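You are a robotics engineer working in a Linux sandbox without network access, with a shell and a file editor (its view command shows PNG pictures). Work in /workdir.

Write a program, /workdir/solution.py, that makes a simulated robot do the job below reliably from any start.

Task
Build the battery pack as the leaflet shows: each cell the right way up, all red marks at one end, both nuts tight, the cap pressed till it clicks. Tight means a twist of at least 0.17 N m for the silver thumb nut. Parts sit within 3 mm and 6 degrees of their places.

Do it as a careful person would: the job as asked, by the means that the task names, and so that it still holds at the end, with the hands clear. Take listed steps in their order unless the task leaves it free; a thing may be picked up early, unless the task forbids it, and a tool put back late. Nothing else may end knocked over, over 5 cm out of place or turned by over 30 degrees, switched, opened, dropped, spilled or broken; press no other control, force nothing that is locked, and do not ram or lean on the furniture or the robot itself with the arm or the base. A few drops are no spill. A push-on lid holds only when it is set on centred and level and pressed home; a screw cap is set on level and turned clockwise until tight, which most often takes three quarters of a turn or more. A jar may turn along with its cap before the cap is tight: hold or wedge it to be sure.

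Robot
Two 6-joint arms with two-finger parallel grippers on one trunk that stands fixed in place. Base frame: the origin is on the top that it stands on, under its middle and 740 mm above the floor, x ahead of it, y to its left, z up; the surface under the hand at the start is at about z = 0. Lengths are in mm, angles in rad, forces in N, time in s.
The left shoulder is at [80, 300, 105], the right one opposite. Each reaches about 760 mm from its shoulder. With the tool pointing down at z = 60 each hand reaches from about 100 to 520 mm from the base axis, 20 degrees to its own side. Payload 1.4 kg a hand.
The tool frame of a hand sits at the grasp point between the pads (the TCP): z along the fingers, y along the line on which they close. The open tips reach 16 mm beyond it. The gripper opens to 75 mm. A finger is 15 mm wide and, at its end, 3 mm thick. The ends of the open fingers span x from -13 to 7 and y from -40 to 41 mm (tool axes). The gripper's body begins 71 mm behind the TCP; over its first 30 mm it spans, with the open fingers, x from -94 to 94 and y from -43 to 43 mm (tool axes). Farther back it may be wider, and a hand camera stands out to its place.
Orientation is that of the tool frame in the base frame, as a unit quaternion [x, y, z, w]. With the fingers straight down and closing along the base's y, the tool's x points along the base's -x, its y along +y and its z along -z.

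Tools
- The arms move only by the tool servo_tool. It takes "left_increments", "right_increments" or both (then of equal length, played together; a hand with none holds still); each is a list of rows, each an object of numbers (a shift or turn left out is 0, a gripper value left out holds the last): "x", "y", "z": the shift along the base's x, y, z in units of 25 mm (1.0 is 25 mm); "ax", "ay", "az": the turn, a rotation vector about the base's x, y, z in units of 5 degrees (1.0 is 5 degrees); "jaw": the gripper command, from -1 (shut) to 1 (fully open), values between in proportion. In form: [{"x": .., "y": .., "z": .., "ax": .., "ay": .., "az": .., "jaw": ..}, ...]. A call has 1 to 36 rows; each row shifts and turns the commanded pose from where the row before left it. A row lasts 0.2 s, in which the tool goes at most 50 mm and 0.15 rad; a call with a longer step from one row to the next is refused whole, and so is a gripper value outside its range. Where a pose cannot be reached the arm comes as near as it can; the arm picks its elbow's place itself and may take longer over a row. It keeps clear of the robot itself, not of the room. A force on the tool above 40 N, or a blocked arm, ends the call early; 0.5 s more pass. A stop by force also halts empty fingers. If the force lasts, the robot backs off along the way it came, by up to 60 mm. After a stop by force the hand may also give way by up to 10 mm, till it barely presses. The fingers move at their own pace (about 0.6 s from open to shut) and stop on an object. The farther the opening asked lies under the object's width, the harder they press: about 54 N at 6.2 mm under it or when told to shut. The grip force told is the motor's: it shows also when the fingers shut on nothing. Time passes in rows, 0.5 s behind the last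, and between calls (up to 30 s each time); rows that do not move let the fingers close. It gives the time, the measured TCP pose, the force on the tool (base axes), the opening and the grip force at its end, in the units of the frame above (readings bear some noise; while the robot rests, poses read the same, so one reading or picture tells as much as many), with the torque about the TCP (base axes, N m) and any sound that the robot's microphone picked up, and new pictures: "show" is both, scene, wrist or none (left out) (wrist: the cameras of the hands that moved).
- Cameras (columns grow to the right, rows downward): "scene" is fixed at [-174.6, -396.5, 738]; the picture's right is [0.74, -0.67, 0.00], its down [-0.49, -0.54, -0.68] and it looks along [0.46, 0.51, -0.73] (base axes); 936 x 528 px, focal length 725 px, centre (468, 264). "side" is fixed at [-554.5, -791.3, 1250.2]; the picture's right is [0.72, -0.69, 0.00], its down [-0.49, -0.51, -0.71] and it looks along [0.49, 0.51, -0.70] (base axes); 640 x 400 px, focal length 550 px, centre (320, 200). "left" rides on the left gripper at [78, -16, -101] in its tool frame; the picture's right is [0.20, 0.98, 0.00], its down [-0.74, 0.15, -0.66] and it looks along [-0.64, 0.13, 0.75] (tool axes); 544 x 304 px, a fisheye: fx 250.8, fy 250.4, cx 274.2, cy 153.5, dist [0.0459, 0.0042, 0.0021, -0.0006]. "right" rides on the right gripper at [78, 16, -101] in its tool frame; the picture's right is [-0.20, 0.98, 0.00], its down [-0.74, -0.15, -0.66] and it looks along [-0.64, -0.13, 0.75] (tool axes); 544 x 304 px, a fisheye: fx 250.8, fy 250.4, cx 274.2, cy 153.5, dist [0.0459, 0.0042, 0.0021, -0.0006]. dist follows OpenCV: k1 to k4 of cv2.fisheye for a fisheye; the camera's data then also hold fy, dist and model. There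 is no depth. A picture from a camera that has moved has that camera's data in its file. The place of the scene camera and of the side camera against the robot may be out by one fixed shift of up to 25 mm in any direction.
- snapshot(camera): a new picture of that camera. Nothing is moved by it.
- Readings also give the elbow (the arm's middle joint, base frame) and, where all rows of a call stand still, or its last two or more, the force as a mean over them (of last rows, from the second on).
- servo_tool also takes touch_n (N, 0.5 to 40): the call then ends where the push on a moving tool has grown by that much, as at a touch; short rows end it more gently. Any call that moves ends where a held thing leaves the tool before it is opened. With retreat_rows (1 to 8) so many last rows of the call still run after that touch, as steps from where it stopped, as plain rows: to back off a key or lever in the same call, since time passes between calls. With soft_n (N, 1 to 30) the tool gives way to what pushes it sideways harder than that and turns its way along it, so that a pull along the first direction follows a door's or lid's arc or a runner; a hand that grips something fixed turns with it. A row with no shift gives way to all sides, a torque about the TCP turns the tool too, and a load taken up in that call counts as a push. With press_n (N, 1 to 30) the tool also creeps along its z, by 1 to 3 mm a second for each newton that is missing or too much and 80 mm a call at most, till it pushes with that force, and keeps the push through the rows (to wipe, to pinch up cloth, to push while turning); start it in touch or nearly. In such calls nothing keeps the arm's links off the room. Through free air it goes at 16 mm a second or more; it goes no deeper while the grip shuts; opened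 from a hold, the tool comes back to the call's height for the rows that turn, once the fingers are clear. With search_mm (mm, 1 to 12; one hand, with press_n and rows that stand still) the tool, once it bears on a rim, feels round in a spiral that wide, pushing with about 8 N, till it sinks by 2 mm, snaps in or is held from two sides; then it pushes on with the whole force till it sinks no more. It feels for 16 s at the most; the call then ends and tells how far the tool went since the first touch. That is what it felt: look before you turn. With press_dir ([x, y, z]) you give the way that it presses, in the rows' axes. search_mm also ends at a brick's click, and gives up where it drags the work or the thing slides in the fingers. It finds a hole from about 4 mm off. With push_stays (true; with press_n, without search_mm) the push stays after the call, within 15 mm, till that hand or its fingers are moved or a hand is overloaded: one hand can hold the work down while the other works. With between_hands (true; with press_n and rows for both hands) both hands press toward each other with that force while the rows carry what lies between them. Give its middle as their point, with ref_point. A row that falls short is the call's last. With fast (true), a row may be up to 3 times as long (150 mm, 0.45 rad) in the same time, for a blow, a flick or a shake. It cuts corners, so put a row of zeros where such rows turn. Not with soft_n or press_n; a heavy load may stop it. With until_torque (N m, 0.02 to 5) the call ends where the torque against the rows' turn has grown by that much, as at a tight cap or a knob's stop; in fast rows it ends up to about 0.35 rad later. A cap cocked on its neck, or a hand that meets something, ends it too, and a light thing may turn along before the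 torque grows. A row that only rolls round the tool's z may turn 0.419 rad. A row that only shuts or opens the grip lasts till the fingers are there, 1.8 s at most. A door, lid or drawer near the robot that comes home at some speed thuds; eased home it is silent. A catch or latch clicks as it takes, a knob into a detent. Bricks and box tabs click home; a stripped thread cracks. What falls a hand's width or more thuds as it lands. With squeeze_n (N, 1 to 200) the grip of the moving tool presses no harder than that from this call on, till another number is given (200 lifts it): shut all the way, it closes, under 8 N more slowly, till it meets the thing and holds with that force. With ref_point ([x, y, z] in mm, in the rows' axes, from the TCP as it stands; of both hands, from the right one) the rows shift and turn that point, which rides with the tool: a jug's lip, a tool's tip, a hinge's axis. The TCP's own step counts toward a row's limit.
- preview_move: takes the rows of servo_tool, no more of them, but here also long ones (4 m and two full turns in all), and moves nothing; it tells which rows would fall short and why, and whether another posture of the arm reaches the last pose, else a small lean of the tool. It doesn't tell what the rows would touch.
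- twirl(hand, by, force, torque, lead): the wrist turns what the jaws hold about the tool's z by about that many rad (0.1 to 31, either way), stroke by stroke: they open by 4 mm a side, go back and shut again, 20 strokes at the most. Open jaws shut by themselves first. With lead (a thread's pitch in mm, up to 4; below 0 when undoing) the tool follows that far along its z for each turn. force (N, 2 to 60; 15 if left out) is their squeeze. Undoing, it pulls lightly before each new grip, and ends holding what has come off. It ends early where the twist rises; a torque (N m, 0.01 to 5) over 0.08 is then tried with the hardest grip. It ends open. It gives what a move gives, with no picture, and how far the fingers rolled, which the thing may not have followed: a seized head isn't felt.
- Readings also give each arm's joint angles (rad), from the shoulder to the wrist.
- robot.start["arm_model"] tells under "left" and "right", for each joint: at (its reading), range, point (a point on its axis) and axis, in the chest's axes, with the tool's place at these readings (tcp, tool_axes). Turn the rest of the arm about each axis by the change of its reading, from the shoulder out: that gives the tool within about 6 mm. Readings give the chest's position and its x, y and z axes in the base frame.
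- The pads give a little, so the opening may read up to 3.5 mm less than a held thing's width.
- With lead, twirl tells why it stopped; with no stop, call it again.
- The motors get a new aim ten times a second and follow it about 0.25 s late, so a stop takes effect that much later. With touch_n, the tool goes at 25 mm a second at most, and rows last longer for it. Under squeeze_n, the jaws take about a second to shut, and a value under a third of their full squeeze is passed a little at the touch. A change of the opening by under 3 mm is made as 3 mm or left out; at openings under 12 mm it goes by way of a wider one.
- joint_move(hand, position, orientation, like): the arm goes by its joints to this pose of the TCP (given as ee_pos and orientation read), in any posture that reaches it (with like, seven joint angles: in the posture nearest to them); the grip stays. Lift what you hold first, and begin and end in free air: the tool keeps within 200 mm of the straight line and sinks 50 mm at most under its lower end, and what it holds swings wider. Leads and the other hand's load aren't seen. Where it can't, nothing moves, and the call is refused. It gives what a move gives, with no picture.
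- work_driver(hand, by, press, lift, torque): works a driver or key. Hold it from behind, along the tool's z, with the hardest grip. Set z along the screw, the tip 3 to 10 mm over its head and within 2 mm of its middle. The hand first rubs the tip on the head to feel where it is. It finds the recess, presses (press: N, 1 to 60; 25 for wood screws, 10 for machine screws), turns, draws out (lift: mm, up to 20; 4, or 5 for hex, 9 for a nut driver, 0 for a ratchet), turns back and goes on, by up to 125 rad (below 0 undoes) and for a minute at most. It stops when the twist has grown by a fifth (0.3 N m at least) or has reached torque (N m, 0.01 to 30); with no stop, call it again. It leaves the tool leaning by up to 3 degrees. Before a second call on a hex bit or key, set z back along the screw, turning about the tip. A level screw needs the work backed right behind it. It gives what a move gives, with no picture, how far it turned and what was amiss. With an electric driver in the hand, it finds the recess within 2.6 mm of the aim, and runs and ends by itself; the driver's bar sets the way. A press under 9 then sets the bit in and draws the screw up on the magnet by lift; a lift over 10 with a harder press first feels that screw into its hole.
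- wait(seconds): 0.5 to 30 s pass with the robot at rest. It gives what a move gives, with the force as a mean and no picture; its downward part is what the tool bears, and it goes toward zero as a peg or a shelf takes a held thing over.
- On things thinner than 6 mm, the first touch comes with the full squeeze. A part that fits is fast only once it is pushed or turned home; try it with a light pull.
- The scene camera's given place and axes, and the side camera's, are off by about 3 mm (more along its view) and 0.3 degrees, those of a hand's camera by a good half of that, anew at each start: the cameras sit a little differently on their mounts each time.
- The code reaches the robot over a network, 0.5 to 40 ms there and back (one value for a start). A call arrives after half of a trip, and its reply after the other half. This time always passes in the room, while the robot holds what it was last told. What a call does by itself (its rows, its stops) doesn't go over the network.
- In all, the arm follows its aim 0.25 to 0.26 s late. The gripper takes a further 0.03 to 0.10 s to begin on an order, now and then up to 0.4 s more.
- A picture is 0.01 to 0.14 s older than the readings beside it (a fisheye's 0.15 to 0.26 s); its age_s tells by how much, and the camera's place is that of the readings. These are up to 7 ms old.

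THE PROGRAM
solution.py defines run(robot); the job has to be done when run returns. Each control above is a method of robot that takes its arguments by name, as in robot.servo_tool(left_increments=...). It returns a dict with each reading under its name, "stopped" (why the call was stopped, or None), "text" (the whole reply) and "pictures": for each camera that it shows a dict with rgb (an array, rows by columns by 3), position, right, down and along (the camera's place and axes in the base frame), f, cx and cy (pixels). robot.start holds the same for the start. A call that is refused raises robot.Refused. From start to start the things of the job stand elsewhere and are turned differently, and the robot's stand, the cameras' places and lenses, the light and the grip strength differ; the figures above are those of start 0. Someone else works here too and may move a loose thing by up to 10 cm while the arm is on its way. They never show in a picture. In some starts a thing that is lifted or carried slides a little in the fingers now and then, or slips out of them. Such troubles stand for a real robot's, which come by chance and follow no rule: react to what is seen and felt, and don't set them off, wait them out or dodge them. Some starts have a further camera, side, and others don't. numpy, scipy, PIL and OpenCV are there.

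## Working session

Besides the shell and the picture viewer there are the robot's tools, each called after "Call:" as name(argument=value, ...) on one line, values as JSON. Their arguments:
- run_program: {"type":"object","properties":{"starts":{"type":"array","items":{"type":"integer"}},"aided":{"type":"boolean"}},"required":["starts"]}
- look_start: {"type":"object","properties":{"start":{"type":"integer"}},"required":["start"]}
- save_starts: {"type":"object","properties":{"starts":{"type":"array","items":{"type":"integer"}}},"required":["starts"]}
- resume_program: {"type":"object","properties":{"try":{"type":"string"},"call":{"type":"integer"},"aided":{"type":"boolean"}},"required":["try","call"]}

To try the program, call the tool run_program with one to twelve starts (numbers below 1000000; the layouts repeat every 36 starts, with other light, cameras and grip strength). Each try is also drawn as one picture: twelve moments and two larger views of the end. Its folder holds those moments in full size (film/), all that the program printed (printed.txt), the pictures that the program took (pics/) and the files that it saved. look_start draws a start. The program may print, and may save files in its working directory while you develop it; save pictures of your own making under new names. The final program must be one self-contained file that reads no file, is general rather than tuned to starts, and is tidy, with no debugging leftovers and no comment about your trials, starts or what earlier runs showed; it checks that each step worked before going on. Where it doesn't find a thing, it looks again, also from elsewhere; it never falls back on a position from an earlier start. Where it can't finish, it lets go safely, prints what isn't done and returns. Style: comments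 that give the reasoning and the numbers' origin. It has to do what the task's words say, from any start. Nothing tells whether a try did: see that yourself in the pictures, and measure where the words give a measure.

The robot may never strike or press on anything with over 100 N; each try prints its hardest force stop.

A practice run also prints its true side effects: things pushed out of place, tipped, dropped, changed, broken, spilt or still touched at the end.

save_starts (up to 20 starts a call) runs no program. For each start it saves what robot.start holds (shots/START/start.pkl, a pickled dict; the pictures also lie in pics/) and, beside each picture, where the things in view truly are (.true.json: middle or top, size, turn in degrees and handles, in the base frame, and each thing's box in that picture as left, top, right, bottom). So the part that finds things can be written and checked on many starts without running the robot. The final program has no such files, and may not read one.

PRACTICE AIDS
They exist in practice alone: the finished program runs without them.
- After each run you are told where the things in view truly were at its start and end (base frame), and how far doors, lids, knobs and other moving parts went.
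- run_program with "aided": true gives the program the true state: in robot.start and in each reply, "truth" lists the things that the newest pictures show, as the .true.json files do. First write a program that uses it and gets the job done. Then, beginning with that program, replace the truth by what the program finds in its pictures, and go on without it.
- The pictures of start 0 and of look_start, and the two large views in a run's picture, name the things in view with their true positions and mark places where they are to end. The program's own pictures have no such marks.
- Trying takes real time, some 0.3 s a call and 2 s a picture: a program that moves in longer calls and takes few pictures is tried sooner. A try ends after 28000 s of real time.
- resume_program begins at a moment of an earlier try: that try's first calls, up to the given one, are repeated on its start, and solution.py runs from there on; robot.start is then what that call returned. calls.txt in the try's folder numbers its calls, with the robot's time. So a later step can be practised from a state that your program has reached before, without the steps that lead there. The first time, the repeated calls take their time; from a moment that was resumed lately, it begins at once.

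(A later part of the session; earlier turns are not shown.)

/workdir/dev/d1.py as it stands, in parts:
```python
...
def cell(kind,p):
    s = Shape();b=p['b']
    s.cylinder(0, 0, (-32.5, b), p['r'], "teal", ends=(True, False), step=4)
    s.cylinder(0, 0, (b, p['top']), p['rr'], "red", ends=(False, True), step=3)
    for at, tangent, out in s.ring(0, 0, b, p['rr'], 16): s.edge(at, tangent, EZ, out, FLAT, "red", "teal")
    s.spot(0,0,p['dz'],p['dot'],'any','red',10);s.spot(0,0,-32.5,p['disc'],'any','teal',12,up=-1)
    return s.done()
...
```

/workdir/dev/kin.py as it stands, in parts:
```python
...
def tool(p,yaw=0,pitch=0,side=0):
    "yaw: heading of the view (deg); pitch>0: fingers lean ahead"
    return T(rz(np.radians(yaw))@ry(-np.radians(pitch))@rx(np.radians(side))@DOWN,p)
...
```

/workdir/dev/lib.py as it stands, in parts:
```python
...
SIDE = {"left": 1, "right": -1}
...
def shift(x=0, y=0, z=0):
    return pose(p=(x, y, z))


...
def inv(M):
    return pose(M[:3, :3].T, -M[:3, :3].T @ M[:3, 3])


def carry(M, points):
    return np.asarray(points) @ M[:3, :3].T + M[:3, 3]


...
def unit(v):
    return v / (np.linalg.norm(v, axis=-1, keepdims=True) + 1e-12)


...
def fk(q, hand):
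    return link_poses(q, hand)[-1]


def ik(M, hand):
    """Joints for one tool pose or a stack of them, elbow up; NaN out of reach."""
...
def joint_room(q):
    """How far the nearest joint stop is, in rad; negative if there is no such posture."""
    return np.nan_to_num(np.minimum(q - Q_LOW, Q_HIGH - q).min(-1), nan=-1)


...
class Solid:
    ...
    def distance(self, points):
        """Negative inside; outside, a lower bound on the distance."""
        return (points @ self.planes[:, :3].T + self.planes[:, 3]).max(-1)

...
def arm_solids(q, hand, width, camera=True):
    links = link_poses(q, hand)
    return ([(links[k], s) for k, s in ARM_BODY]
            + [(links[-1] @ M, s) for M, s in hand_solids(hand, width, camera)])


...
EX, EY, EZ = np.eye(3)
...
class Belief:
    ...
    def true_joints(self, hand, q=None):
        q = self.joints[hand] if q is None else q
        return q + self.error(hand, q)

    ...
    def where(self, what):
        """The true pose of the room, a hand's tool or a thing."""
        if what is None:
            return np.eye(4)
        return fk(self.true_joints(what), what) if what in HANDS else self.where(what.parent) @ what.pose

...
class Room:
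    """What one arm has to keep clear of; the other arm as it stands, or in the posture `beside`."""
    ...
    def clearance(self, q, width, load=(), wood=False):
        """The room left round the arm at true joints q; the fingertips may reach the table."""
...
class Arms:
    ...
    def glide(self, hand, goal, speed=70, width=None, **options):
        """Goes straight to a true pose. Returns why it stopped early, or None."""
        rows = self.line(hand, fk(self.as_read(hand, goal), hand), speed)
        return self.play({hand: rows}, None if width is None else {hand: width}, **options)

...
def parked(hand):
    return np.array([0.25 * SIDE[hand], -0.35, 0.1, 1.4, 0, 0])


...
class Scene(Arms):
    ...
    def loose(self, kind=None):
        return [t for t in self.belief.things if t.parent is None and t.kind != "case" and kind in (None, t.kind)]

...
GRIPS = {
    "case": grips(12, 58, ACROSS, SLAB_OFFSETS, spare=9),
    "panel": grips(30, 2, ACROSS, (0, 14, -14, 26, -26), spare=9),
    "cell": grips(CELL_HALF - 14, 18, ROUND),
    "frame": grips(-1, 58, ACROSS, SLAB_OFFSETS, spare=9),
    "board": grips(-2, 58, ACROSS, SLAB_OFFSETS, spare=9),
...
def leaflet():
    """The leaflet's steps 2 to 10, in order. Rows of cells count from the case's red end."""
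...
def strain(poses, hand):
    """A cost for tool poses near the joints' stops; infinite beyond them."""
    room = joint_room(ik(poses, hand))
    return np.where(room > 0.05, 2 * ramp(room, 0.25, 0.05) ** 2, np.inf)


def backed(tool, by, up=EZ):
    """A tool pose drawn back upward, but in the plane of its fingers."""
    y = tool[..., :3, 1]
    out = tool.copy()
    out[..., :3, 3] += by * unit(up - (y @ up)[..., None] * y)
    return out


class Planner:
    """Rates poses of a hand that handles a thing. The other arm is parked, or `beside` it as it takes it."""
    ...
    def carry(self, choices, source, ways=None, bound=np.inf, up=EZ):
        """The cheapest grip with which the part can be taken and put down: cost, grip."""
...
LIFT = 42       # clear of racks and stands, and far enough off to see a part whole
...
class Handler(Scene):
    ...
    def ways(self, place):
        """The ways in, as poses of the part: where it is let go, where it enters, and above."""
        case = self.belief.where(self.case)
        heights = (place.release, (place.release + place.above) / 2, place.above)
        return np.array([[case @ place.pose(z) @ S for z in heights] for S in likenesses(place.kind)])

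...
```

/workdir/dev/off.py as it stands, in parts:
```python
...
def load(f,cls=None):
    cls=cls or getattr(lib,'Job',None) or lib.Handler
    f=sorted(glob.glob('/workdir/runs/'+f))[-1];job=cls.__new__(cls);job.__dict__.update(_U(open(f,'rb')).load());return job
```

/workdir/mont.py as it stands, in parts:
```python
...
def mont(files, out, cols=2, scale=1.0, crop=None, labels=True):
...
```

```bash
cd /workdir; cat src/85_handle.py dev/harness.py dev/x3.py dev/off.py dev/sf.py dev/draw.py dev/tr.sh build.py; cat resume.txt
```

```text
# ---------------------------------------------------------------- handling

class Lost(Stuck):
    """A part is not where it was believed to be."""


class Handler(Scene):
    """Takes parts and sets them into the case."""

    @property
    def case(self):
        return next(t for t in self.belief.things if t.kind == "case")

    def ways(self, place):
        """The ways in, as poses of the part: where it is let go, where it enters, and above."""
        case = self.belief.where(self.case)
        heights = (place.release, (place.release + place.above) / 2, place.above)
        return np.array([[case @ place.pose(z) @ S for z in heights] for S in likenesses(place.kind)])

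    def park(self, hand):
        if np.abs(self.belief.joints[hand] - parked(hand)).max() > 0.1:
            self.travel(hand, parked(hand))

    def see(self, hand, *things):
        view, = self.look(hand)
        return [self.belief.observe(view, thing).good for thing in things]

    def take(self, hand, thing, grip, up=EZ):
        belief, giver = self.belief, thing.parent

        def goal(by):
            return backed(belief.where(thing) @ grip.tool, by, up)

        self.travel(hand, goal(LIFT), grip.open)
        if not self.see(hand, thing)[0]:
            raise Lost(f"the {thing.kind} is not where it was")
        self.glide(hand, goal(20))
        self.see(hand, thing)
        self.glide(hand, goal(3), 40)
        self.settle(hand, goal(0))
        note('grip miss', np.round(log(inv(goal(0)) @ belief.where(hand))[:3], 1))
        self.shut(hand, thing, grip)
        if giver:
            self.jaws(giver, 40)
            self.glide(giver, belief.where(giver) @ shift(z=-LIFT))
        else:
            self.glide(hand, backed(belief.where(hand), LIFT), 60)
        self.see(hand, thing)

    def hand_over(self, giver, end, ways):
        """Holds a cell out between the arms, and the other hand takes it by its free end."""
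        belief, cell, taker = self.belief, self.held(giver), OTHER[giver]
        choices, free = END_GRIPS[end], end * EZ
        shows = np.tile(np.eye(4), (6000, 1, 1))
        shows[:, :3, :3] = Rotation.random(len(shows), random_state=RNG).as_matrix()
        shows[:, :3, 3] = RNG.uniform((230, -120, 190), (400, 120, 300), (len(shows), 3))
        costs = strain(shows @ inv(cell.pose), giver) - SIDE[taker] * (shows[:, 1, :3] @ free)
        tools, room = np.array([grip.tool for grip in choices]), Room(self, giver)
        for i in np.nonzero(costs < -0.3)[0]:
            both = np.maximum(strain(shows[i] @ tools, taker), strain(shows[i] @ shift(*LIFT * free) @ tools, taker))
            costs[i] += np.sort(both)[len(both) // 5] - 10
        best = (np.inf,)
        for i in np.argsort(costs)[:8]:
            q, up = ik(shows[i] @ inv(cell.pose), giver), shows[i, :3, :3] @ free
            if costs[i] < np.inf and room.clearance(q, 40, self.load(giver)) > 12:
                cost, grip = Planner(self, taker, cell, q).carry(choices, shows[i], ways, best[0], up)
                best = (cost, q, grip, up) if grip else best
        if best[0] == np.inf:
            raise Stuck("the hands cannot meet")
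        _, q, grip, up = best
        note('show', fk(q, giver)[:3, 3].round(), up.round(1), round(best[0], 2))
        self.travel(giver, q)
        self.see(giver, cell)
        self.take(taker, cell, grip, up)
        self.park(giver)

    def bring(self, place):
        """Takes a part for a place, in a grip that it can be put in with. Returns the hand that holds it."""
        ways, need, best = self.ways(place), -1 if place.flipped else 1, (np.inf,)
        serves = {}
        for thing, hand in itertools.product(self.loose(place.kind), HANDS):
            M, planner = self.belief.where(thing), Planner(self, hand, thing)
            lying = thing.kind == "cell" and tilt(M) > 0.8
            plans = [] if lying or place.flipped else [(0, GRIPS[thing.kind], 0)]
            if thing.kind == "cell":
                serves = serves or {h: Planner(self, h, thing).serves(END_GRIPS[need], ways) for h in HANDS}
                # Each hand-over changes the hand and the end that is held. Standing cells are kept for
                # the places that need none.
                for end, choices in (SIDE_GRIPS if lying else {1: END_GRIPS[1]}).items():
                    passes = 2 if end == need else 1
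                    plans.append((4 * passes + 4 * (lying != place.flipped)
                                  + serves[OTHER[hand] if passes == 1 else hand], choices, passes))
            for extra, choices, passes in plans:
                cost, grip = planner.carry(choices, M, None if passes else ways, best[0] - extra)
                if grip:
                    best = (cost + extra, hand, thing, grip, passes)
        if best[0] == np.inf:
            raise Stuck("no plan")
        _, hand, thing, grip, passes = best
        note('plan', place.kind, hand, round(best[0], 2), passes, 'pitch', round(np.arccos(-grip.tool[2, 2]) / DEG), grip.tool[:3, 3].round())
        self.park(OTHER[hand])
        self.take(hand, thing, grip)
        for left in reversed(range(passes)):
            self.hand_over(hand, -need if left else need, None if left else ways)
            hand = OTHER[hand]
        return hand

    def shut(self, hand, thing, grip):
        belief = self.belief
        # The pads centre and align the part; along them it stays where it was.
        off = log(inv(belief.where(hand)) @ belief.where(thing) @ grip.tool) * (1, 0, 1, 0, 1, 0)
        width = self.jaws(hand, 0)
        note('width', width, 'of', grip.width)
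        if not grip.width - 4.5 < width < grip.width + 2.5:
            raise Stuck(f"the fingers missed the {thing.kind}")
        back = adjoint(grip.tool @ shift(z=TIP - 4))
        belief.reset(thing, hand, exp(off) @ inv(grip.tool), back @ spread(1.2, 0.3, 1.2, 1.5, 2.5, 1.5) @ back.T)

    def miss(self, hand, goal):
        """How far the held part is from a pose in the case, in the case's axes."""
        now = inv(self.belief.where(self.case)) @ self.belief.where(self.held(hand))
        return np.r_[(now - goal)[:3, 3], rotvec(now @ inv(goal))]

    def insert(self, hand, place):
        belief, thing = self.belief, self.held(hand)
        grip = Grip(inv(thing.pose), self.width(hand), 0, 0)
        _, way = Planner(self, hand, thing).put_down(grip, self.ways(place))
        if way is None:
            raise Stuck(f"the {thing.kind} cannot be brought to its place in this grip")
        S = likenesses(place.kind)[way]

        def goal(z):
            return belief.where(self.case) @ place.pose(z) @ S @ inv(thing.pose)

        def report(tag, z):
            m = self.miss(hand, place.pose(z) @ S)
            note(tag, np.round(m[:3], 1), np.round(m[3:] / DEG, 1))

        self.travel(hand, goal(place.above))
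        self.see(hand, self.case, thing)
        report('above', place.above)
        self.settle(hand, goal(place.above), 1.0)
        hover, reach = place.entry + 3.5, 0 if place.kind in ("cell", "nut") else thing.shape.corners[:, :2].max()
        self.glide(hand, goal(hover), 40)
        for _ in range(3):
            self.see(hand, self.case, thing)
            report('hover', hover)
            if self.settle(hand, goal(hover), 0.45, 1, reach):
                break
            self.settle(hand, goal(hover), 0.35, 12, reach)
            report('settled', hover)
        keep(self, 'hover')
        for z in (place.entry - 4, place.release):
            step = goal(z)[:3, 3] - belief.where(hand)[:3, 3]
            self.play({hand: self.line(hand, shift(z=step[2]) @ self.aims[hand], 20)})
            report('down', z)
        self.see(hand, self.case, thing)
        self.jaws(hand, grip.width + 8)
        belief.reset(thing, self.case, place.pose(place.seat) @ S, spread(0.5, 0.5, 3, 1, 1, 1))
        self.glide(hand, backed(belief.where(hand), 30))
        self.see(hand, self.case, thing)
        report_ = log(inv(place.pose(place.seat) @ S) @ thing.pose)
        note('seated', np.round(report_[:3], 1), np.round(report_[3:] / DEG, 1))
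import pickle,os,sys,time,json,traceback
np.set_printoptions(precision=2,suppress=True,linewidth=170)
class Tap:
    """dev wrapper: counts calls, logs replies"""
    def __init__(s,robot,n=0): s._r=robot;s.start=robot.start;s.Refused=robot.Refused;s.n=n;s.f=open('trace.txt','w')
    def __getattr__(s,name):
        def f(**k):
            r=getattr(s._r,name)(**k);s.n+=1
            extra=[l for l in r['text'].split('\n') if l.split(':')[0].split('_')[0] not in('t','left','right','chest position','chest axes') and 'joints allow' not in l and 'picture' not in l]
            hs=[h for h in HANDS if h+'_increments' in k or k.get('hand')==h]
            who='>'.join(fr.name for fr in traceback.extract_stack()[:-1] if fr.name not in('run','call','play','<module>') and 'solution' in fr.filename)
            s.f.write(f"{s.n} t{r.get('t')} {who} n{len(k.get(hs[0]+'_increments',[]))} { {a:b for a,b in k.items() if 'incr' not in a} or ''} "+' '.join(f"{h[0]}{np.round(r[h+'_ee_pos'],1).tolist()} F{np.round(r[h+'_contact_force']).astype(int).tolist()} w{r[h+'_gripper_width']}" for h in hs)+f" {r['stopped'] or ''} {' | '.join(extra)}\n");s.f.flush()
            return r
        return f
TAP=[None]
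def note(*a):
    t=' '.join(str(x) for x in a);TAP[0].f.write('   # '+t+'\n');TAP[0].f.flush()
_observe=Belief.observe
def _obs(self,view,thing,*a,**k):
    self.aim(view);M0=self.where(thing);C0=view.camera;cov=self.cov.copy()
    J=self.jacobian(thing)-adjoint(inv(M0)@view.camera)@self.camera_jacobian(view.hand);prior=J@self.cov@J.T+FIT_FLOOR
    bl=[(self.where(t),t.kind) for t in self.things if t is not thing]
    f=_observe(self,view,thing,*a,**k)
    if TAP[0] and 'survey' not in [fr.name for fr in traceback.extract_stack()]:
        d=log(inv(M0)@f.pose);os.makedirs('fits',exist_ok=True);n=TAP[0].n;i=len(os.listdir('fits'))
        note(f"fit{i} {view.hand[0]} {thing.kind} q{f.quality:.2f} n{f.count} {'ok' if f.good else 'BAD'} d{np.round(d[:3],1).tolist()} {np.round(d[3:]/DEG,1).tolist()} sd{np.round(np.sqrt(np.diag(prior))[:3],1).tolist()}")
        v={k:x for k,x in view.__dict__.items() if k not in('maps','robot','rgb')};v['camera']=C0;v['rgb']=cv2.imencode('.png',view.rgb)[1]
        pickle.dump(dict(v=v,kind=thing.kind,guess=M0,prior=prior,pose=f.pose,bl=bl,q=f.quality,n=n,held=thing.parent if thing.parent in HANDS else None,true={h:self.true_joints(h,view.joints[h]) for h in HANDS}),open(f'fits/{i:03d}.pkl','wb'))
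    return f
Belief.observe=_obs
class _P(pickle.Pickler):
    def persistent_id(s,o):
        if isinstance(o,Tap): return 'robot'
class _U(pickle.Unpickler):
    def persistent_load(s,i): return TAP[0]
    def find_class(s,m,n): return globals()[n] if n in globals() and not m.startswith(('numpy','builtins','cv2')) else super().find_class(m,n)
def keep(job,tag):
    import types
    m=sys.modules.setdefault(Belief.__module__,types.ModuleType(Belief.__module__))
    for k,v in list(globals().items()):
        if isinstance(v,type): setattr(m,k,v)
    st=dict(job.__dict__);st['reply']={k:v for k,v in st['reply'].items() if k!='pictures'};st['ground']=st['ground'].astype(np.float32)
    os.makedirs('keep',exist_ok=True);_P(open(f'keep/{TAP[0].n:04d}_{tag}.pkl','wb')).dump(st)
def begin(robot,cls):
    """fresh start, or the kept state named in /workdir/resume.txt if this is a resumed try"""
    if robot.start['t']<0.5: TAP[0]=Tap(robot);return cls(TAP[0]),False
    f=open('/workdir/resume.txt').read().strip();TAP[0]=Tap(robot,int(os.path.basename(f)[:4]))
    job=cls.__new__(cls);job.__dict__.update(_U(open(f,'rb')).load());return job,True
def run(robot):
    job,res=begin(robot,Handler)
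    if not res: job.survey();keep(job,'survey')
    done=sum(t.parent is job.case for t in job.belief.things)
    for place in leaflet()[done:11]:
        t=time.time()
        try:
            hand=next((h for h in HANDS if job.held(h)),None) or job.bring(place)
            keep(job,'held');job.insert(hand,place);keep(job,'done')
        except Stuck as e: print(place.kind,e);break
        print(place.kind,round(time.time()-t))
import sys;sys.path[:0]=['/workdir/dev','/workdir']
from draw import *;from mont import mont
import lib
lib.note=lambda *a:None;lib.keep=lambda *a:None
class _U(pickle.Unpickler):
    def persistent_load(s,i): return None
    def find_class(s,m,n): return getattr(lib,n) if hasattr(lib,n) and not m.startswith(('numpy','builtins','cv2')) else super().find_class(m,n)
def load(f,cls=None):
    cls=cls or getattr(lib,'Job',None) or lib.Handler
    f=sorted(glob.glob('/workdir/runs/'+f))[-1];job=cls.__new__(cls);job.__dict__.update(_U(open(f,'rb')).load());return job
"""python3 dev/sf.py RUN[,RUN] [k=3 w=110 h=90 c=6 kind=.. raw=1] idx.. : refit and draw"""
import sys;sys.path[:0]=['/workdir/dev','/workdir']
from draw import *;from mont import mont
def loadfit(f):
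    d=pickle.load(open(f,'rb'));v=View.__new__(View);v.__dict__.update(d['v']);v.rgb=cv2.imdecode(v.rgb,1);v.maps={}
    v.robot=[b for h in HANDS for b in arm_solids(d['true'][h],h,v.widths[h],h!=v.hand)];d['view']=v;d['blockers']=[(M,s) for M,k in d['bl'] for s in SHAPES[k].solids];return d
def refit(d): return Fit([d['view']],SHAPES[d['kind']],d['guess'],d['prior'],d['blockers'])
if __name__=='__main__':
    o=dict(k=3,w=110,h=90,c=5,kind='',raw=0,n=40);idx=[]
    for a in sys.argv[2:]:
        if '=' in a: k,x=a.split('=');o[k]=x if k=='kind' else float(x)
        else: idx.append(int(a))
    ims=[]
    for run in sys.argv[1].split(','):
        for f in sorted(glob.glob(f'/workdir/runs/{run}/fits/*.pkl')):
            i=int(f[-7:-4])
            if idx and i not in idx: continue
            if not any(k in pickle.load(open(f,'rb'))['kind'] for k in o['kind'].split(',')): continue
            d=loadfit(f);ft=refit(d)
            if not ft.traces: print(i,'no traces');continue
            ims.append(showfit(ft,k=o['k'],size=(o['w'],o['h']),label=f"{run.split('start')[1]}/{i} {d['kind']}",raw=o['raw']))
    mont(ims[:int(o['n'])],'/workdir/v/a.png',int(o['c']),1)
from lib import *
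def wire(im,proj,M,solid,col,k=1):
    H=ConvexHull(solid.corners);E=set()
    for s,eq,nb in zip(H.simplices,H.equations,H.neighbors):
        for i in range(3):
            if abs(H.equations[nb[i]][:3]@eq[:3])<.999: E.add(tuple(sorted(np.delete(s,i))))
    for a,b in E:
        P=carry(M,np.linspace(solid.corners[a],solid.corners[b],12));uv=(proj(P)+.5)*k-.5
        if np.abs(uv).max()<5000: cv2.polylines(im,[np.round(uv*8).astype(np.int32)],False,col,1,cv2.LINE_AA,3)
COL=[(0,255,255),(0,255,0),(255,100,0),(255,0,255),(0,128,255),(255,255,0),(0,0,255)]
import pickle,json,glob,time
np.set_printoptions(precision=2,suppress=True,linewidth=170)
def truth(s):
    T={}
    for f in glob.glob(f'/workdir/shots/{s%36}/pics/*.true.json'):
        for t in json.load(open(f))['things']: T[(t['name'],tuple(t['centre']))]=t
    return list(T.values())
def showfit(f,i=0,k=3,size=(130,100),label='',raw=0):
    t=f.traces[i];t.lay(f.pose);o=sum(len(x.s) for x in f.traces[:i]);im=cv2.resize(t.view.rgb[...,::-1],None,fx=k,fy=k,interpolation=cv2.INTER_CUBIC)
    for j,(u,n) in enumerate(zip(t.uv,t.normal) if not raw else ()):
        w=f.weight[o+j];cv2.circle(im,tuple(np.round(((u+.5)*k-.5)*8).astype(int).tolist()),8,(0,255,0) if w>.4 else (0,255,255) if w>.15 else (255,0,255),-1,cv2.LINE_AA,3)
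    c=(t.uv.min(0)+t.uv.max(0))/2*k;im=cv2.getRectSubPix(im,(int(size[0]*k),int(size[1]*k)),tuple(map(float,c)))
    cv2.putText(im,f'{label} q{f.quality:.2f} n{f.count}',(3,12),0,.42,(0,255,255));return im
#!/bin/bash
# tr.sh RUN [from [to]] : comments and unusual calls of a trace
awk -v a=${2:-0} -v b=${3:-99999} '/^[0-9]/{n=$1} n>=a&&n<=b' /workdir/runs/$1/trace.txt | awk '/^[0-9]/{n=$1; if($0~/w[0-9.]+ +[a-zA-Z|]/ && $0!~/w[0-9.]+ r\[[^a-z]*F[^a-z]*w[0-9.]+ *$/)print; next}{sub(/^ +# /,"");print n" "$0}' | sed 's/, /,/g' | cut -c1-${W:-170}
import glob,sys,shutil
src=''.join(open(f).read().rstrip('\n')+'\n\n\n' for f in sorted(glob.glob('/workdir/src/*.py'))).rstrip('\n')+'\n'
open('/workdir/dev/lib.py','w').write(src)
if len(sys.argv)>1:
    if sys.argv[1]=='final': open('/workdir/solution.py','w').write(src)
    else: open('/workdir/solution.py','w').write(src+'\n\n'+''.join(open(f).read()+'\n' for f in sys.argv[1:]))
print(src.count('\n'),'lines')
/workdir/runs/015_start1/keep/0347_done.pkl
```

```bash
cd /workdir; ls runs | tail -30; ls v | head -50; ls runs/017_start1 runs/017_start1/keep; cat mont.py
```

```text
003_start0
004_start0
005_start43
005_start7
006_start7
007_start0
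007_start1
007_start10
007_start11
007_start2
007_start3
007_start4
007_start5
007_start6
007_start7
007_start8
007_start9
008_start0
008_start7
009_start1
009_start3
010_start1
011_start1
012_start1
013_start1
014_start1
015_start1
016_start1
017_start1
a.png
b.png
mleft.png
mright.png
obs.pkl
off.pkl
runs/017_start1:
calls.txt
film
film.png
fits
pics
printed.txt
solution.py
trace.txt
import sys, cv2, numpy as np
def mont(files, out, cols=2, scale=1.0, crop=None, labels=True):
    ims=[]
    for f in files:
        im=cv2.imread(f) if isinstance(f,str) else f
        if crop: im=im[crop[1]:crop[3],crop[0]:crop[2]]
        im=cv2.resize(im,None,fx=scale,fy=scale,interpolation=cv2.INTER_CUBIC if scale>1 else cv2.INTER_AREA)
        if labels and isinstance(f,str): cv2.putText(im,'/'.join(f.split('/')[-3:]).replace('/pics',''),(3,12),0,0.42,(0,255,255),1)
        ims.append(im)
    h=max(i.shape[0] for i in ims); w=max(i.shape[1] for i in ims)
    rows=(len(ims)+cols-1)//cols
    M=np.zeros((rows*h,cols*w,3),np.uint8)
    for k,i in enumerate(ims): M[k//cols*h:k//cols*h+i.shape[0],k%cols*w:k%cols*w+i.shape[1]]=i
    cv2.imwrite(out,M)
if __name__=='__main__':
    out,cols,scale=sys.argv[1],int(sys.argv[2]),float(sys.argv[3])
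    fs=sys.argv[4:]; crop=None
    if fs[0].startswith('crop='): crop=[int(x) for x in fs[0][5:].split(',')]; fs=fs[1:]
    mont(fs,out,cols,scale,crop)ls: cannot access 'runs/017_start1/keep': No such file or directory
```

View /workdir/start0/pics/000_scene.png

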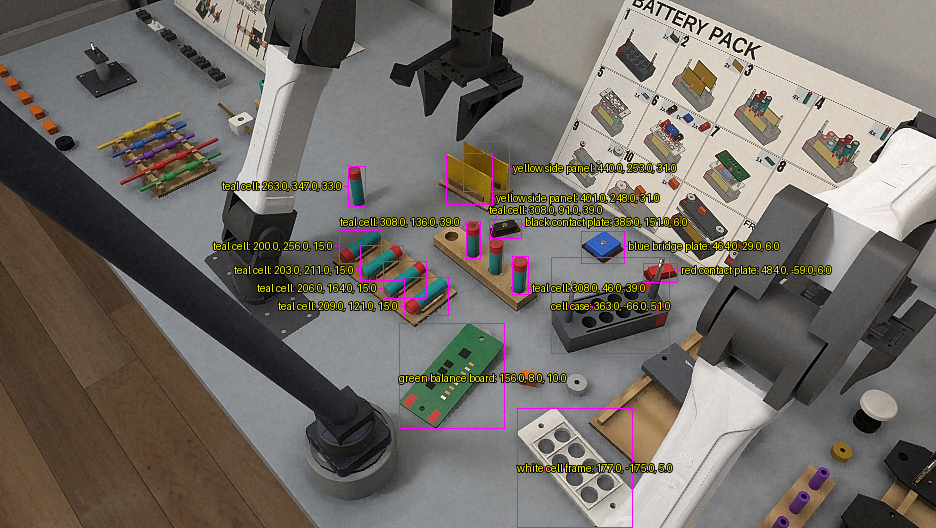

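```bash
cd /workdir; python3 - <<'E'
import re
p='src/85_handle.py';s=open(p).read()
s=s.replace("""            self.glide(giver, belief.where(giver) @ shift(z=-LIFT))
        else:
            self.glide(hand, backed(belief.where(hand), LIFT), 60)
""","""            self.withdraw(giver, LIFT, -belief.where(giver)[:3, 2])
        else:
            self.withdraw(hand, LIFT)
""")
s=s.replace("""        costs = strain(shows @ inv(cell.pose), giver) - SIDE[taker] * (shows[:, 1, :3] @ free)
""","""        costs = np.maximum(*(strain(shows @ inv(cell.pose) @ shift(z=-by), giver) for by in (0, LIFT)))
        costs -= SIDE[taker] * (shows[:, 1, :3] @ free)
""")
s=s.replace("self.glide(hand, backed(belief.where(hand), 30))","self.withdraw(hand, 30)")
s=s.replace("""    def see(self""","""    def withdraw(self, hand, by, up=EZ):
        \"\"\"Draws the hand back in the plane of its fingers, as far as the joints allow.\"\"\"
        goals = [backed(self.belief.where(hand), part * by, up) for part in (1, 0.8, 0.6, 0.4, 0.2)]
        self.glide(hand, next((M for M in goals if joint_room(ik(M, hand)) > 0), goals[-1]), 60)

    def see(self""")
open(p,'w').write(s)
E
sed -i 's/\[done:11\]/[done:11]/' dev/x3.py; python3 build.py dev/harness.py dev/x3.py; ls runs/015_start1/keep
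```

```text
1747 lines
0301_held.pkl
0341_hover.pkl
0347_done.pkl
```

Call:
resume_program(try="015_start1", call=347)

```text
start 1: the program ran to its end; ended at 625 s after 60 calls; force stops 0; side effects: none; picture: runs/018_start1/film.png
truly, at the start (base frame, mm): cell case middle [349.0, 21.0, 51.0], turned -170.0 degrees; teal cell middle [226.0, 343.0, 33.0], turned -61.0 degrees; teal cell middle [335.0, 249.0, 39.0], turned -79.0 degrees; teal cell middle [244.0, 260.0, 15.0], turned -97.0 degrees; teal cell middle [239.0, 216.0, 15.0], turned -97.0 degrees; teal cell middle [344.0, 205.0, 39.0], turned -79.0 degrees; teal cell middle [353.0, 161.0, 39.0], turned -79.0 degrees; teal cell middle [232.0, 169.0, 15.0], turned -97.0 degrees; teal cell middle [227.0, 126.0, 15.0], turned -97.0 degrees; yellow side panel middle [434.0, 235.0, 31.0], turned -102.0 degrees; yellow side panel middle [473.0, 227.0, 31.0], turned -102.0 degrees; white cell frame middle [221.0, -210.0, 16.0], turned -47.0 degrees; red contact plate middle [346.0, -87.0, 6.0], turned 131.0 degrees; blue bridge plate middle [124.0, 6.0, 6.0], turned -178.0 degrees; black contact plate middle [480.0, -4.0, 6.0], turned 71.0 degrees; green balance board middle [350.0, -221.0, 18.0], turned -77.0 degrees
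truly, at the end (base frame, mm): cell case middle [349.0, 21.0, 51.0], turned -170.0 degrees; teal cell middle [335.0, 30.0, 37.0], turned -141.0 degrees; teal cell middle [382.0, 39.0, 37.0], turned -98.0 degrees; teal cell middle [316.0, 3.0, 37.0], turned 45.0 degrees; teal cell middle [311.0, 27.0, 37.0], turned 96.0 degrees; teal cell middle [387.0, 15.0, 37.0], turned 52.0 degrees; teal cell middle [340.0, 7.0, 37.0], turned -143.0 degrees; teal cell middle [363.0, 11.0, 37.0], turned -72.0 degrees; teal cell middle [358.0, 35.0, 37.0], turned 2.0 degrees; yellow side panel middle [352.0, -4.0, 37.0], turned -170.0 degrees; yellow side panel middle [344.0, 46.0, 37.0], turned -170.0 degrees; white cell frame middle [221.0, -210.0, 16.0], turned -47.0 degrees; red contact plate middle [346.0, -87.0, 6.0], turned 131.0 degrees; blue bridge plate middle [124.0, 6.0, 6.0], turned -178.0 degrees; black contact plate middle [480.0, -4.0, 6.0], turned 71.0 degrees; green balance board middle [350.0, -221.0, 18.0], turned -77.0 degrees
cell 100
frame there is no free way for the arm
```

```bash
cd /workdir; dev/tr.sh 018_start1 380; tail -3 runs/018_start1/trace.txt; ls runs/018_start1/keep
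```

```text
382 grip miss [-0.4  0.1 -0.5]
383 width 16.8 of 18
386 fit10 l cell q0.80 n46 ok d[-0.0,-0.0,0.0] [-0.1,0.5,-0.0] sd[1.6,0.8,1.3]
389 fit11 l case q0.61 n124 ok d[0.8,-0.1,-0.6] [-0.0,-0.1,-0.0] sd[1.2,1.3,1.0]
389 fit12 l cell q0.76 n46 ok d[-0.2,0.0,0.2] [-0.0,-0.0,-0.0] sd[0.6,0.2,0.8]
389 above [-2.5 -1.  -1.3] [0.1 0.1 0.4]
393 fit13 l case q0.61 n128 ok d[-0.4,-0.3,-0.3] [0.1,-0.0,0.1] sd[0.9,1.1,0.9]
393 fit14 l cell q0.80 n35 ok d[-0.1,0.0,0.2] [0.0,0.1,-0.0] sd[0.6,0.2,0.8]
393 hover [-0.3 -0.8 -3.6] [-0.5 -0.3  0.1]
395 settled [-0.2  0.  -1.2] [-0.1 -0.   0. ]
396 fit15 l case q0.62 n128 ok d[0.1,0.4,0.1] [0.1,0.1,-0.0] sd[0.4,0.4,0.5]
396 fit16 l cell q0.80 n38 ok d[-0.1,0.0,0.1] [-0.0,0.0,-0.0] sd[0.5,0.2,0.7]
396 hover [-0.5  0.1 -1.5] [-0.1 -0.   0. ]
399 settled [0.1 0.3 0.2] [0.1 0.1 0. ]
400 fit17 l case q0.62 n129 ok d[0.2,0.4,0.0] [0.0,0.1,-0.0] sd[0.4,0.4,0.5]
400 fit18 l cell q0.79 n38 ok d[-0.1,0.0,0.1] [-0.0,0.0,-0.0] sd[0.5,0.2,0.7]
400 hover [-0.3 -0.1  0.1] [0.1 0.1 0. ]
401 down [-0.  -0.3  0.7] [0.  0.1 0.1]
402 down [ 0.1 -0.4 -0.3] [0.  0.1 0.1]
403 fit19 l case q0.65 n128 ok d[0.2,-0.2,-0.2] [-0.0,-0.1,0.0] sd[0.6,0.7,0.6]
403 fit20 l cell q0.74 n24 ok d[-0.1,0.0,0.1] [-0.0,0.1,-0.0] sd[0.5,0.2,0.7]
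406 fit21 l case q0.57 n129 ok d[-0.3,-0.8,-0.2] [-0.0,-0.0,0.1] sd[0.8,1.0,0.7]
406 fit22 l cell q0.59 n29 ok d[-0.1,0.2,0.5] [0.1,0.2,-0.0] sd[0.6,0.6,3.0]
406 seated [-0.1  0.2  0.4] [0.1 0.2 0. ]
406 plan frame right 0.49 0 pitch 16 [ 6. -0. 16.]
   # seated [-0.1  0.2  0.4] [0.1 0.2 0. ]
   # plan frame right 0.49 0 pitch 16 [ 6. -0. 16.]
407 t624.9 bring>park>travel n14  l[277.7, 351.0, 238.8] F[1, -1, 1] w24.8  
0387_held.pkl
0400_hover.pkl
0406_done.pkl
```

View /workdir/runs/018_start1/film.png

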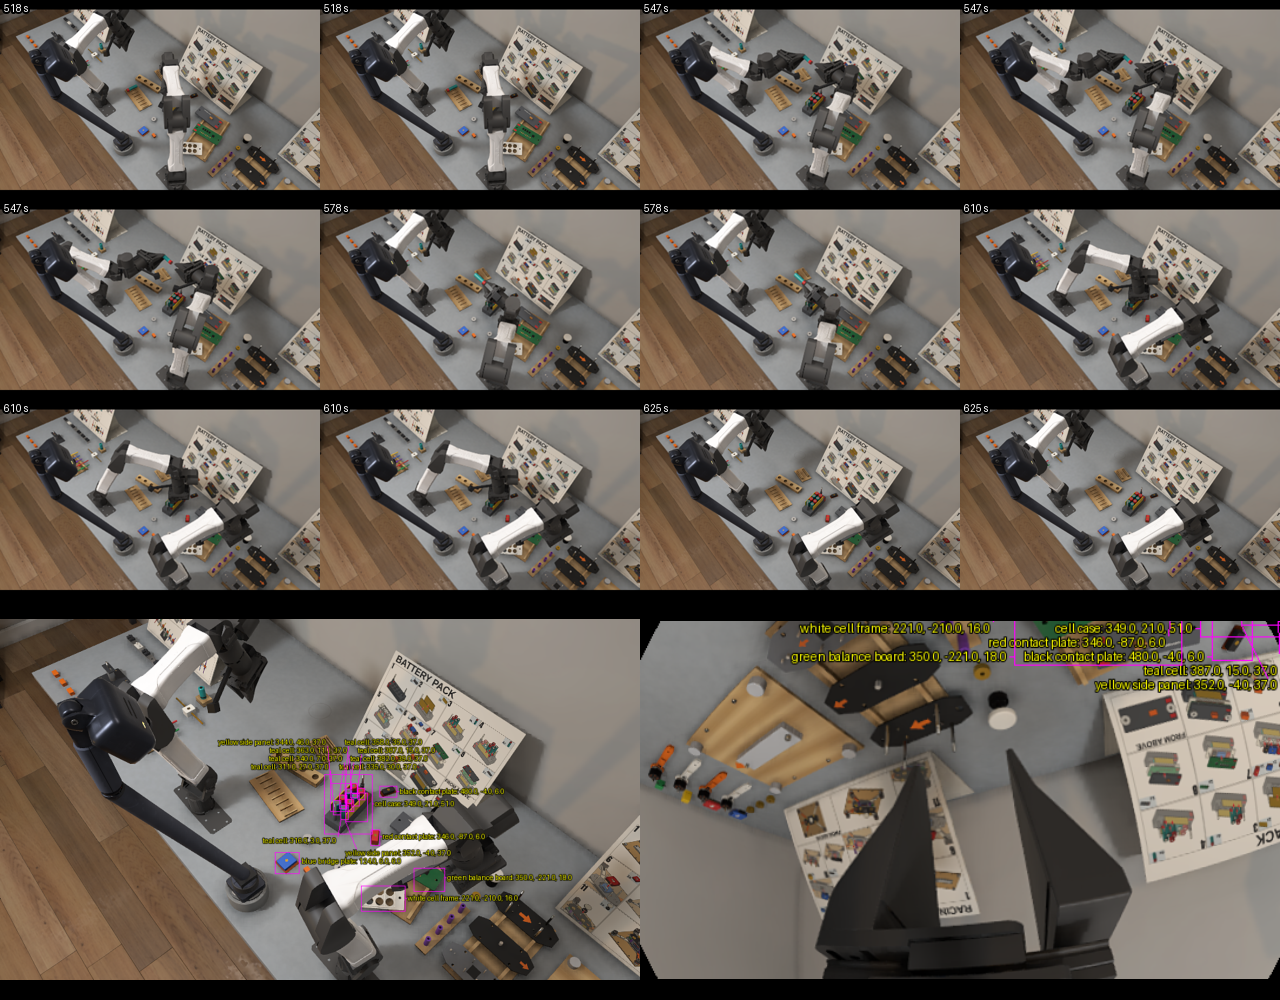

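```bash
cd /workdir; cat > /tmp/a.py <<'E'
from off import *
job=load('018_start1/keep/0406*');b=job.belief
b.joints['left']=parked('left')
place=leaflet()[10];th=job.loose('frame')[0];M=b.where(th);print(M.round(2))
pl=Planner(job,'right',th);c,g=pl.carry(GRIPS['frame'],M,job.ways(place));print(c,g.tool.round(2))
goal=ik(backed(M@g.tool,LIFT),'right');start=b.true_joints('right');print(start,goal)
room=Room(job,'right')
for q in np.linspace(start,goal,14):
    print(q,fk(q,'right')[:3,3].round(),round(room.clearance(q,75),1))
E
cd dev; python3 /tmp/a.py 2>&1 || PYTHONPATH=/workdir/dev python3 /tmp/a.py
```

```text
Traceback (most recent call last):
  File "/tmp/a.py", line 1, in <module>
    from off import *
ModuleNotFoundError: No module named 'off'Traceback (most recent call last):
  File "/tmp/a.py", line 1, in <module>
    from off import *
  File "/workdir/dev/off.py", line 2, in <module>
    from draw import *;from mont import mont
    ^^^^^^^^^^^^^^^^^^
  File "/workdir/dev/draw.py", line 1, in <module>
    from lib import *
  File "/workdir/dev/lib.py", line 4, in <module>
    import cv2
ModuleNotFoundError: No module named 'cv2'
```

```bash
cd /workdir; echo $PYTHONPATH; cat > py <<'E'
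#!/bin/bash
PYTHONPATH=/workdir/dev:/workdir:$PYTHONPATH exec python3 "$@"
E
chmod +x py; ./py /tmp/a.py
```

```text
[[  -0.68   -0.71   -0.19  212.01]
 [   0.73   -0.68   -0.1  -207.57]
 [  -0.06   -0.21    0.98   12.23]
 [   0.      0.      0.      1.  ]]
0.4949218774517405 [[ 0.96 -0.   -0.28  5.85]
 [-0.   -1.    0.   -0.  ]
 [-0.28  0.   -0.96 15.9 ]
 [ 0.    0.    0.    1.  ]]
[-0.24 -0.34  0.09  1.4  -0.    0.  ] [ 0.62 -0.67  0.93  1.06 -0.3   1.42]
[-0.24 -0.34  0.09  1.4  -0.    0.  ] [ 265. -351.  235.] 6.1
[-0.18 -0.37  0.16  1.38 -0.03  0.11] [ 264. -336.  223.] 1.0
[-0.11 -0.39  0.22  1.35 -0.05  0.22] [ 261. -321.  211.] 0.9
[-0.04 -0.42  0.29  1.32 -0.07  0.33] [ 258. -307.  199.] -1.9
[ 0.02 -0.44  0.35  1.3  -0.1   0.44] [ 255. -293.  187.] 6.7
[ 0.09 -0.47  0.41  1.27 -0.12  0.55] [ 250. -280.  174.] 10.5
[ 0.16 -0.49  0.48  1.24 -0.14  0.66] [ 245. -268.  161.] 14.6
[ 0.22 -0.52  0.54  1.22 -0.17  0.77] [ 239. -257.  148.] 16.8
[ 0.29 -0.54  0.61  1.19 -0.19  0.88] [ 233. -247.  135.] 18.0
[ 0.35 -0.57  0.67  1.16 -0.21  0.98] [ 227. -237.  122.] 18.0
[ 0.42 -0.59  0.73  1.14 -0.23  1.09] [ 220. -229.  109.] 18.0
[ 0.49 -0.62  0.8   1.11 -0.26  1.2 ] [ 213. -222.   95.] 18.0
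[ 0.55 -0.64  0.86  1.08 -0.28  1.31] [ 206. -216.   82.] 14.9
[ 0.62 -0.67  0.93  1.06 -0.3   1.42] [ 199. -211.   69.] 12.7
```

```bash
cd /workdir; cat >> /tmp/a.py <<'E'
q=start*10/13+goal*3/13
for M,s in arm_solids(q,'right',75)[2:]:
    d=s.distance(carry(inv(M),room.hard));i=d.argmin()
    if d[i]<12: print(s.centre,d[i].round(1),room.hard[i])
g=cv2.applyColorMap(np.uint8(np.clip(np.sqrt(job.ground/300)*255,0,255)),cv2.COLORMAP_JET)[::-1,::-1]
cv2.imwrite('/workdir/v/a.png',g)
E
./py /tmp/a.py | tail -3
```

```text
[ 0.55 -0.64  0.86  1.08 -0.28  1.31] [ 206. -216.   82.] 14.9
[ 0.62 -0.67  0.93  1.06 -0.3   1.42] [ 199. -211.   69.] 12.7
[120.   0.  31.] 0.1 [ -70.16 -258.18  431.23]
```

View /workdir/v/a.png

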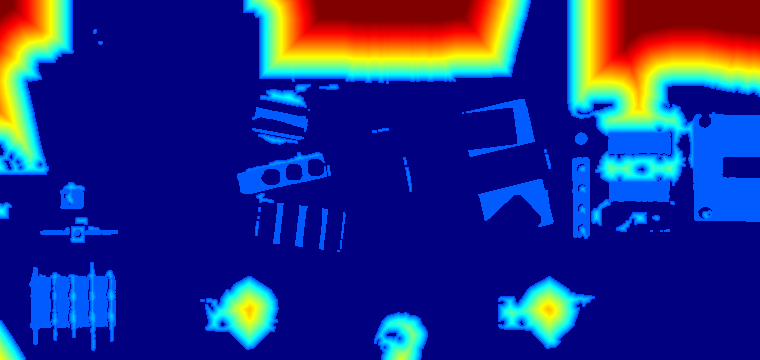

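```bash
cd /workdir; cat > /tmp/a.py <<'E'
from draw import *
for s in range(0,36,2):
    st=pickle.load(open(f'/workdir/shots/{s}/start.pkl','rb'));print(s,np.round(st['pictures']['scene']['position']),end='; ')
for q in ([.25,-.35,.1,1.4,0,0],[.25,-.2,0,1.45,0,0],[.25,-.15,0.05,1.45,0,0]): print(fk(np.array(q),'left')[:3,3])
E
./py /tmp/a.py; ls shots/1/pics shots/0/pics; python3 mont.py v/a.png 3 0.66 $(ls shots/*/pics/*side.png | head -6)
```

```text
0 [-175. -396.  738.]; 2 [-191. -674. 1146.]; 4 [-148. -586.  653.]; 6 [-361.  657.  950.]; 8 [   4. -413.  915.]; 10 [-143. -587. 1145.]; 12 [-496.  688.  911.]; 14 [ -34. -466.  855.]; 16 [-188. -406.  709.]; 18 [ -37. -588. 1141.]; 20 [-181. -349.  852.]; 22 [-208.  432.  784.]; 24 [-283. -744.  997.]; 26 [-157. -512.  786.]; 28 [-172. -368.  747.]; 30 [-311. -768.  919.]; 32 [-17. 389. 877.]; 34 [-216. -547. 1045.]; [263.48 351.96 234.43]
[282.62 356.84 229.3 ]
[280.94 356.42 206.09]
shots/0/pics:
000_left.json
000_left.png
000_left.true.json
000_right.json
000_right.png
000_right.true.json
000_scene.json
000_scene.png
000_scene.true.json
000_side.json
000_side.png
000_side.true.json

shots/1/pics:
000_left.json
000_left.png
000_left.true.json
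000_right.json
000_right.png
000_right.true.json
000_scene.json
000_scene.png
000_scene.true.json
000_side.json
000_side.png
000_side.true.json
```

View /workdir/v/a.png

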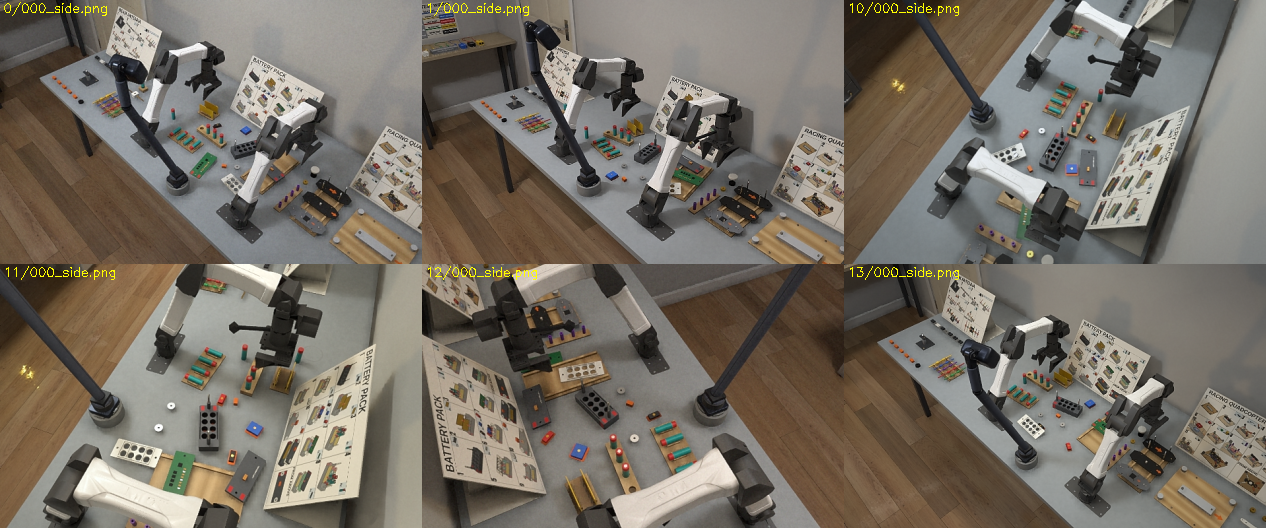

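```bash
cd /workdir; cat > /tmp/a.py <<'E'
from draw import *;from mont import mont
ims=[]
for s in range(36):
    st=pickle.load(open(f'/workdir/shots/{s}/start.pkl','rb'));P=st['pictures']
    if 'side' not in P: continue
    c=P['side'];im=np.ascontiguousarray(c['rgb'][...,::-1]);R=np.array([c['right'],c['down'],c['along']])
    pr=lambda X:(lambda l:l[:,:2]/l[:,2:]*c['f']+(c['cx'],c['cy']))((X-c['position'])@R.T)
    lean=unit(np.asarray(P['scene']['position'])-(0,0,250))
    for t in range(0,500,50):
        X=np.array([[0,0,60]])+t*lean;u=pr(X)[0];r=30*c['f']/((X-c['position'])@R.T)[0,2]
        cv2.circle(im,(int(u[0]),int(u[1])),int(r),(0,255,0),1)
    cv2.putText(im,f"{s} {np.round(P['scene']['position'])}",(3,14),0,.5,(0,255,255));ims.append(im)
print(len(ims));mont(ims[:16],'/workdir/v/a.png',4,.55)
E
./py /tmp/a.py
```

```text
36
```

View /workdir/v/a.png

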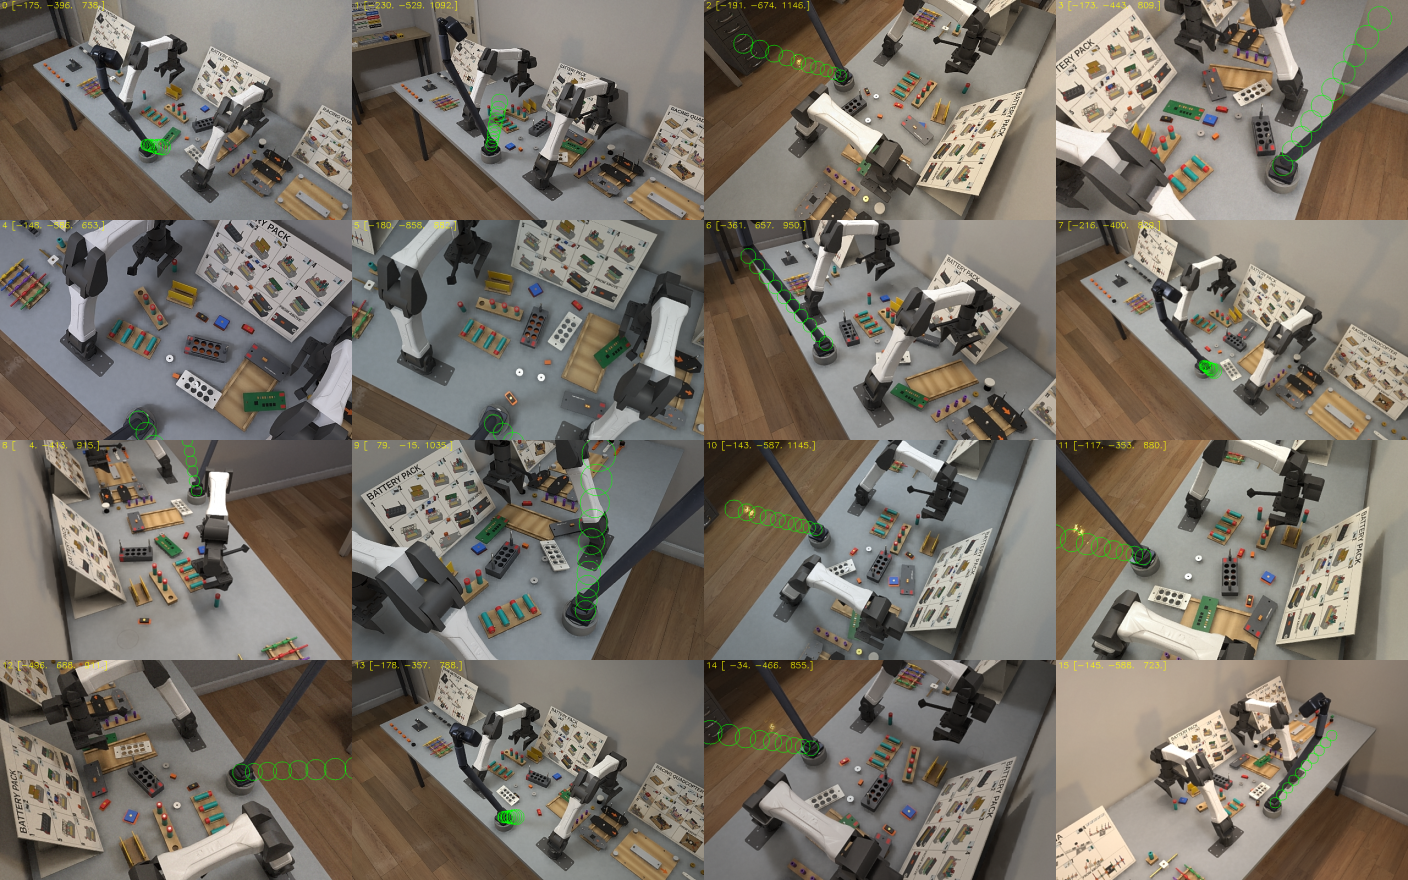

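```bash
cd /workdir; sed -i "s/lean=unit(np.asarray(P\['scene'\]\['position'\])-(0,0,250))/lean=unit(np.array([-.42,0,1]))/; s/range(0,500,50)/range(0,700,70)/; s/ims\[:16\]/ims[:4]+ims[9:13]/" /tmp/a.py; ./py /tmp/a.py
```

```text
36
```

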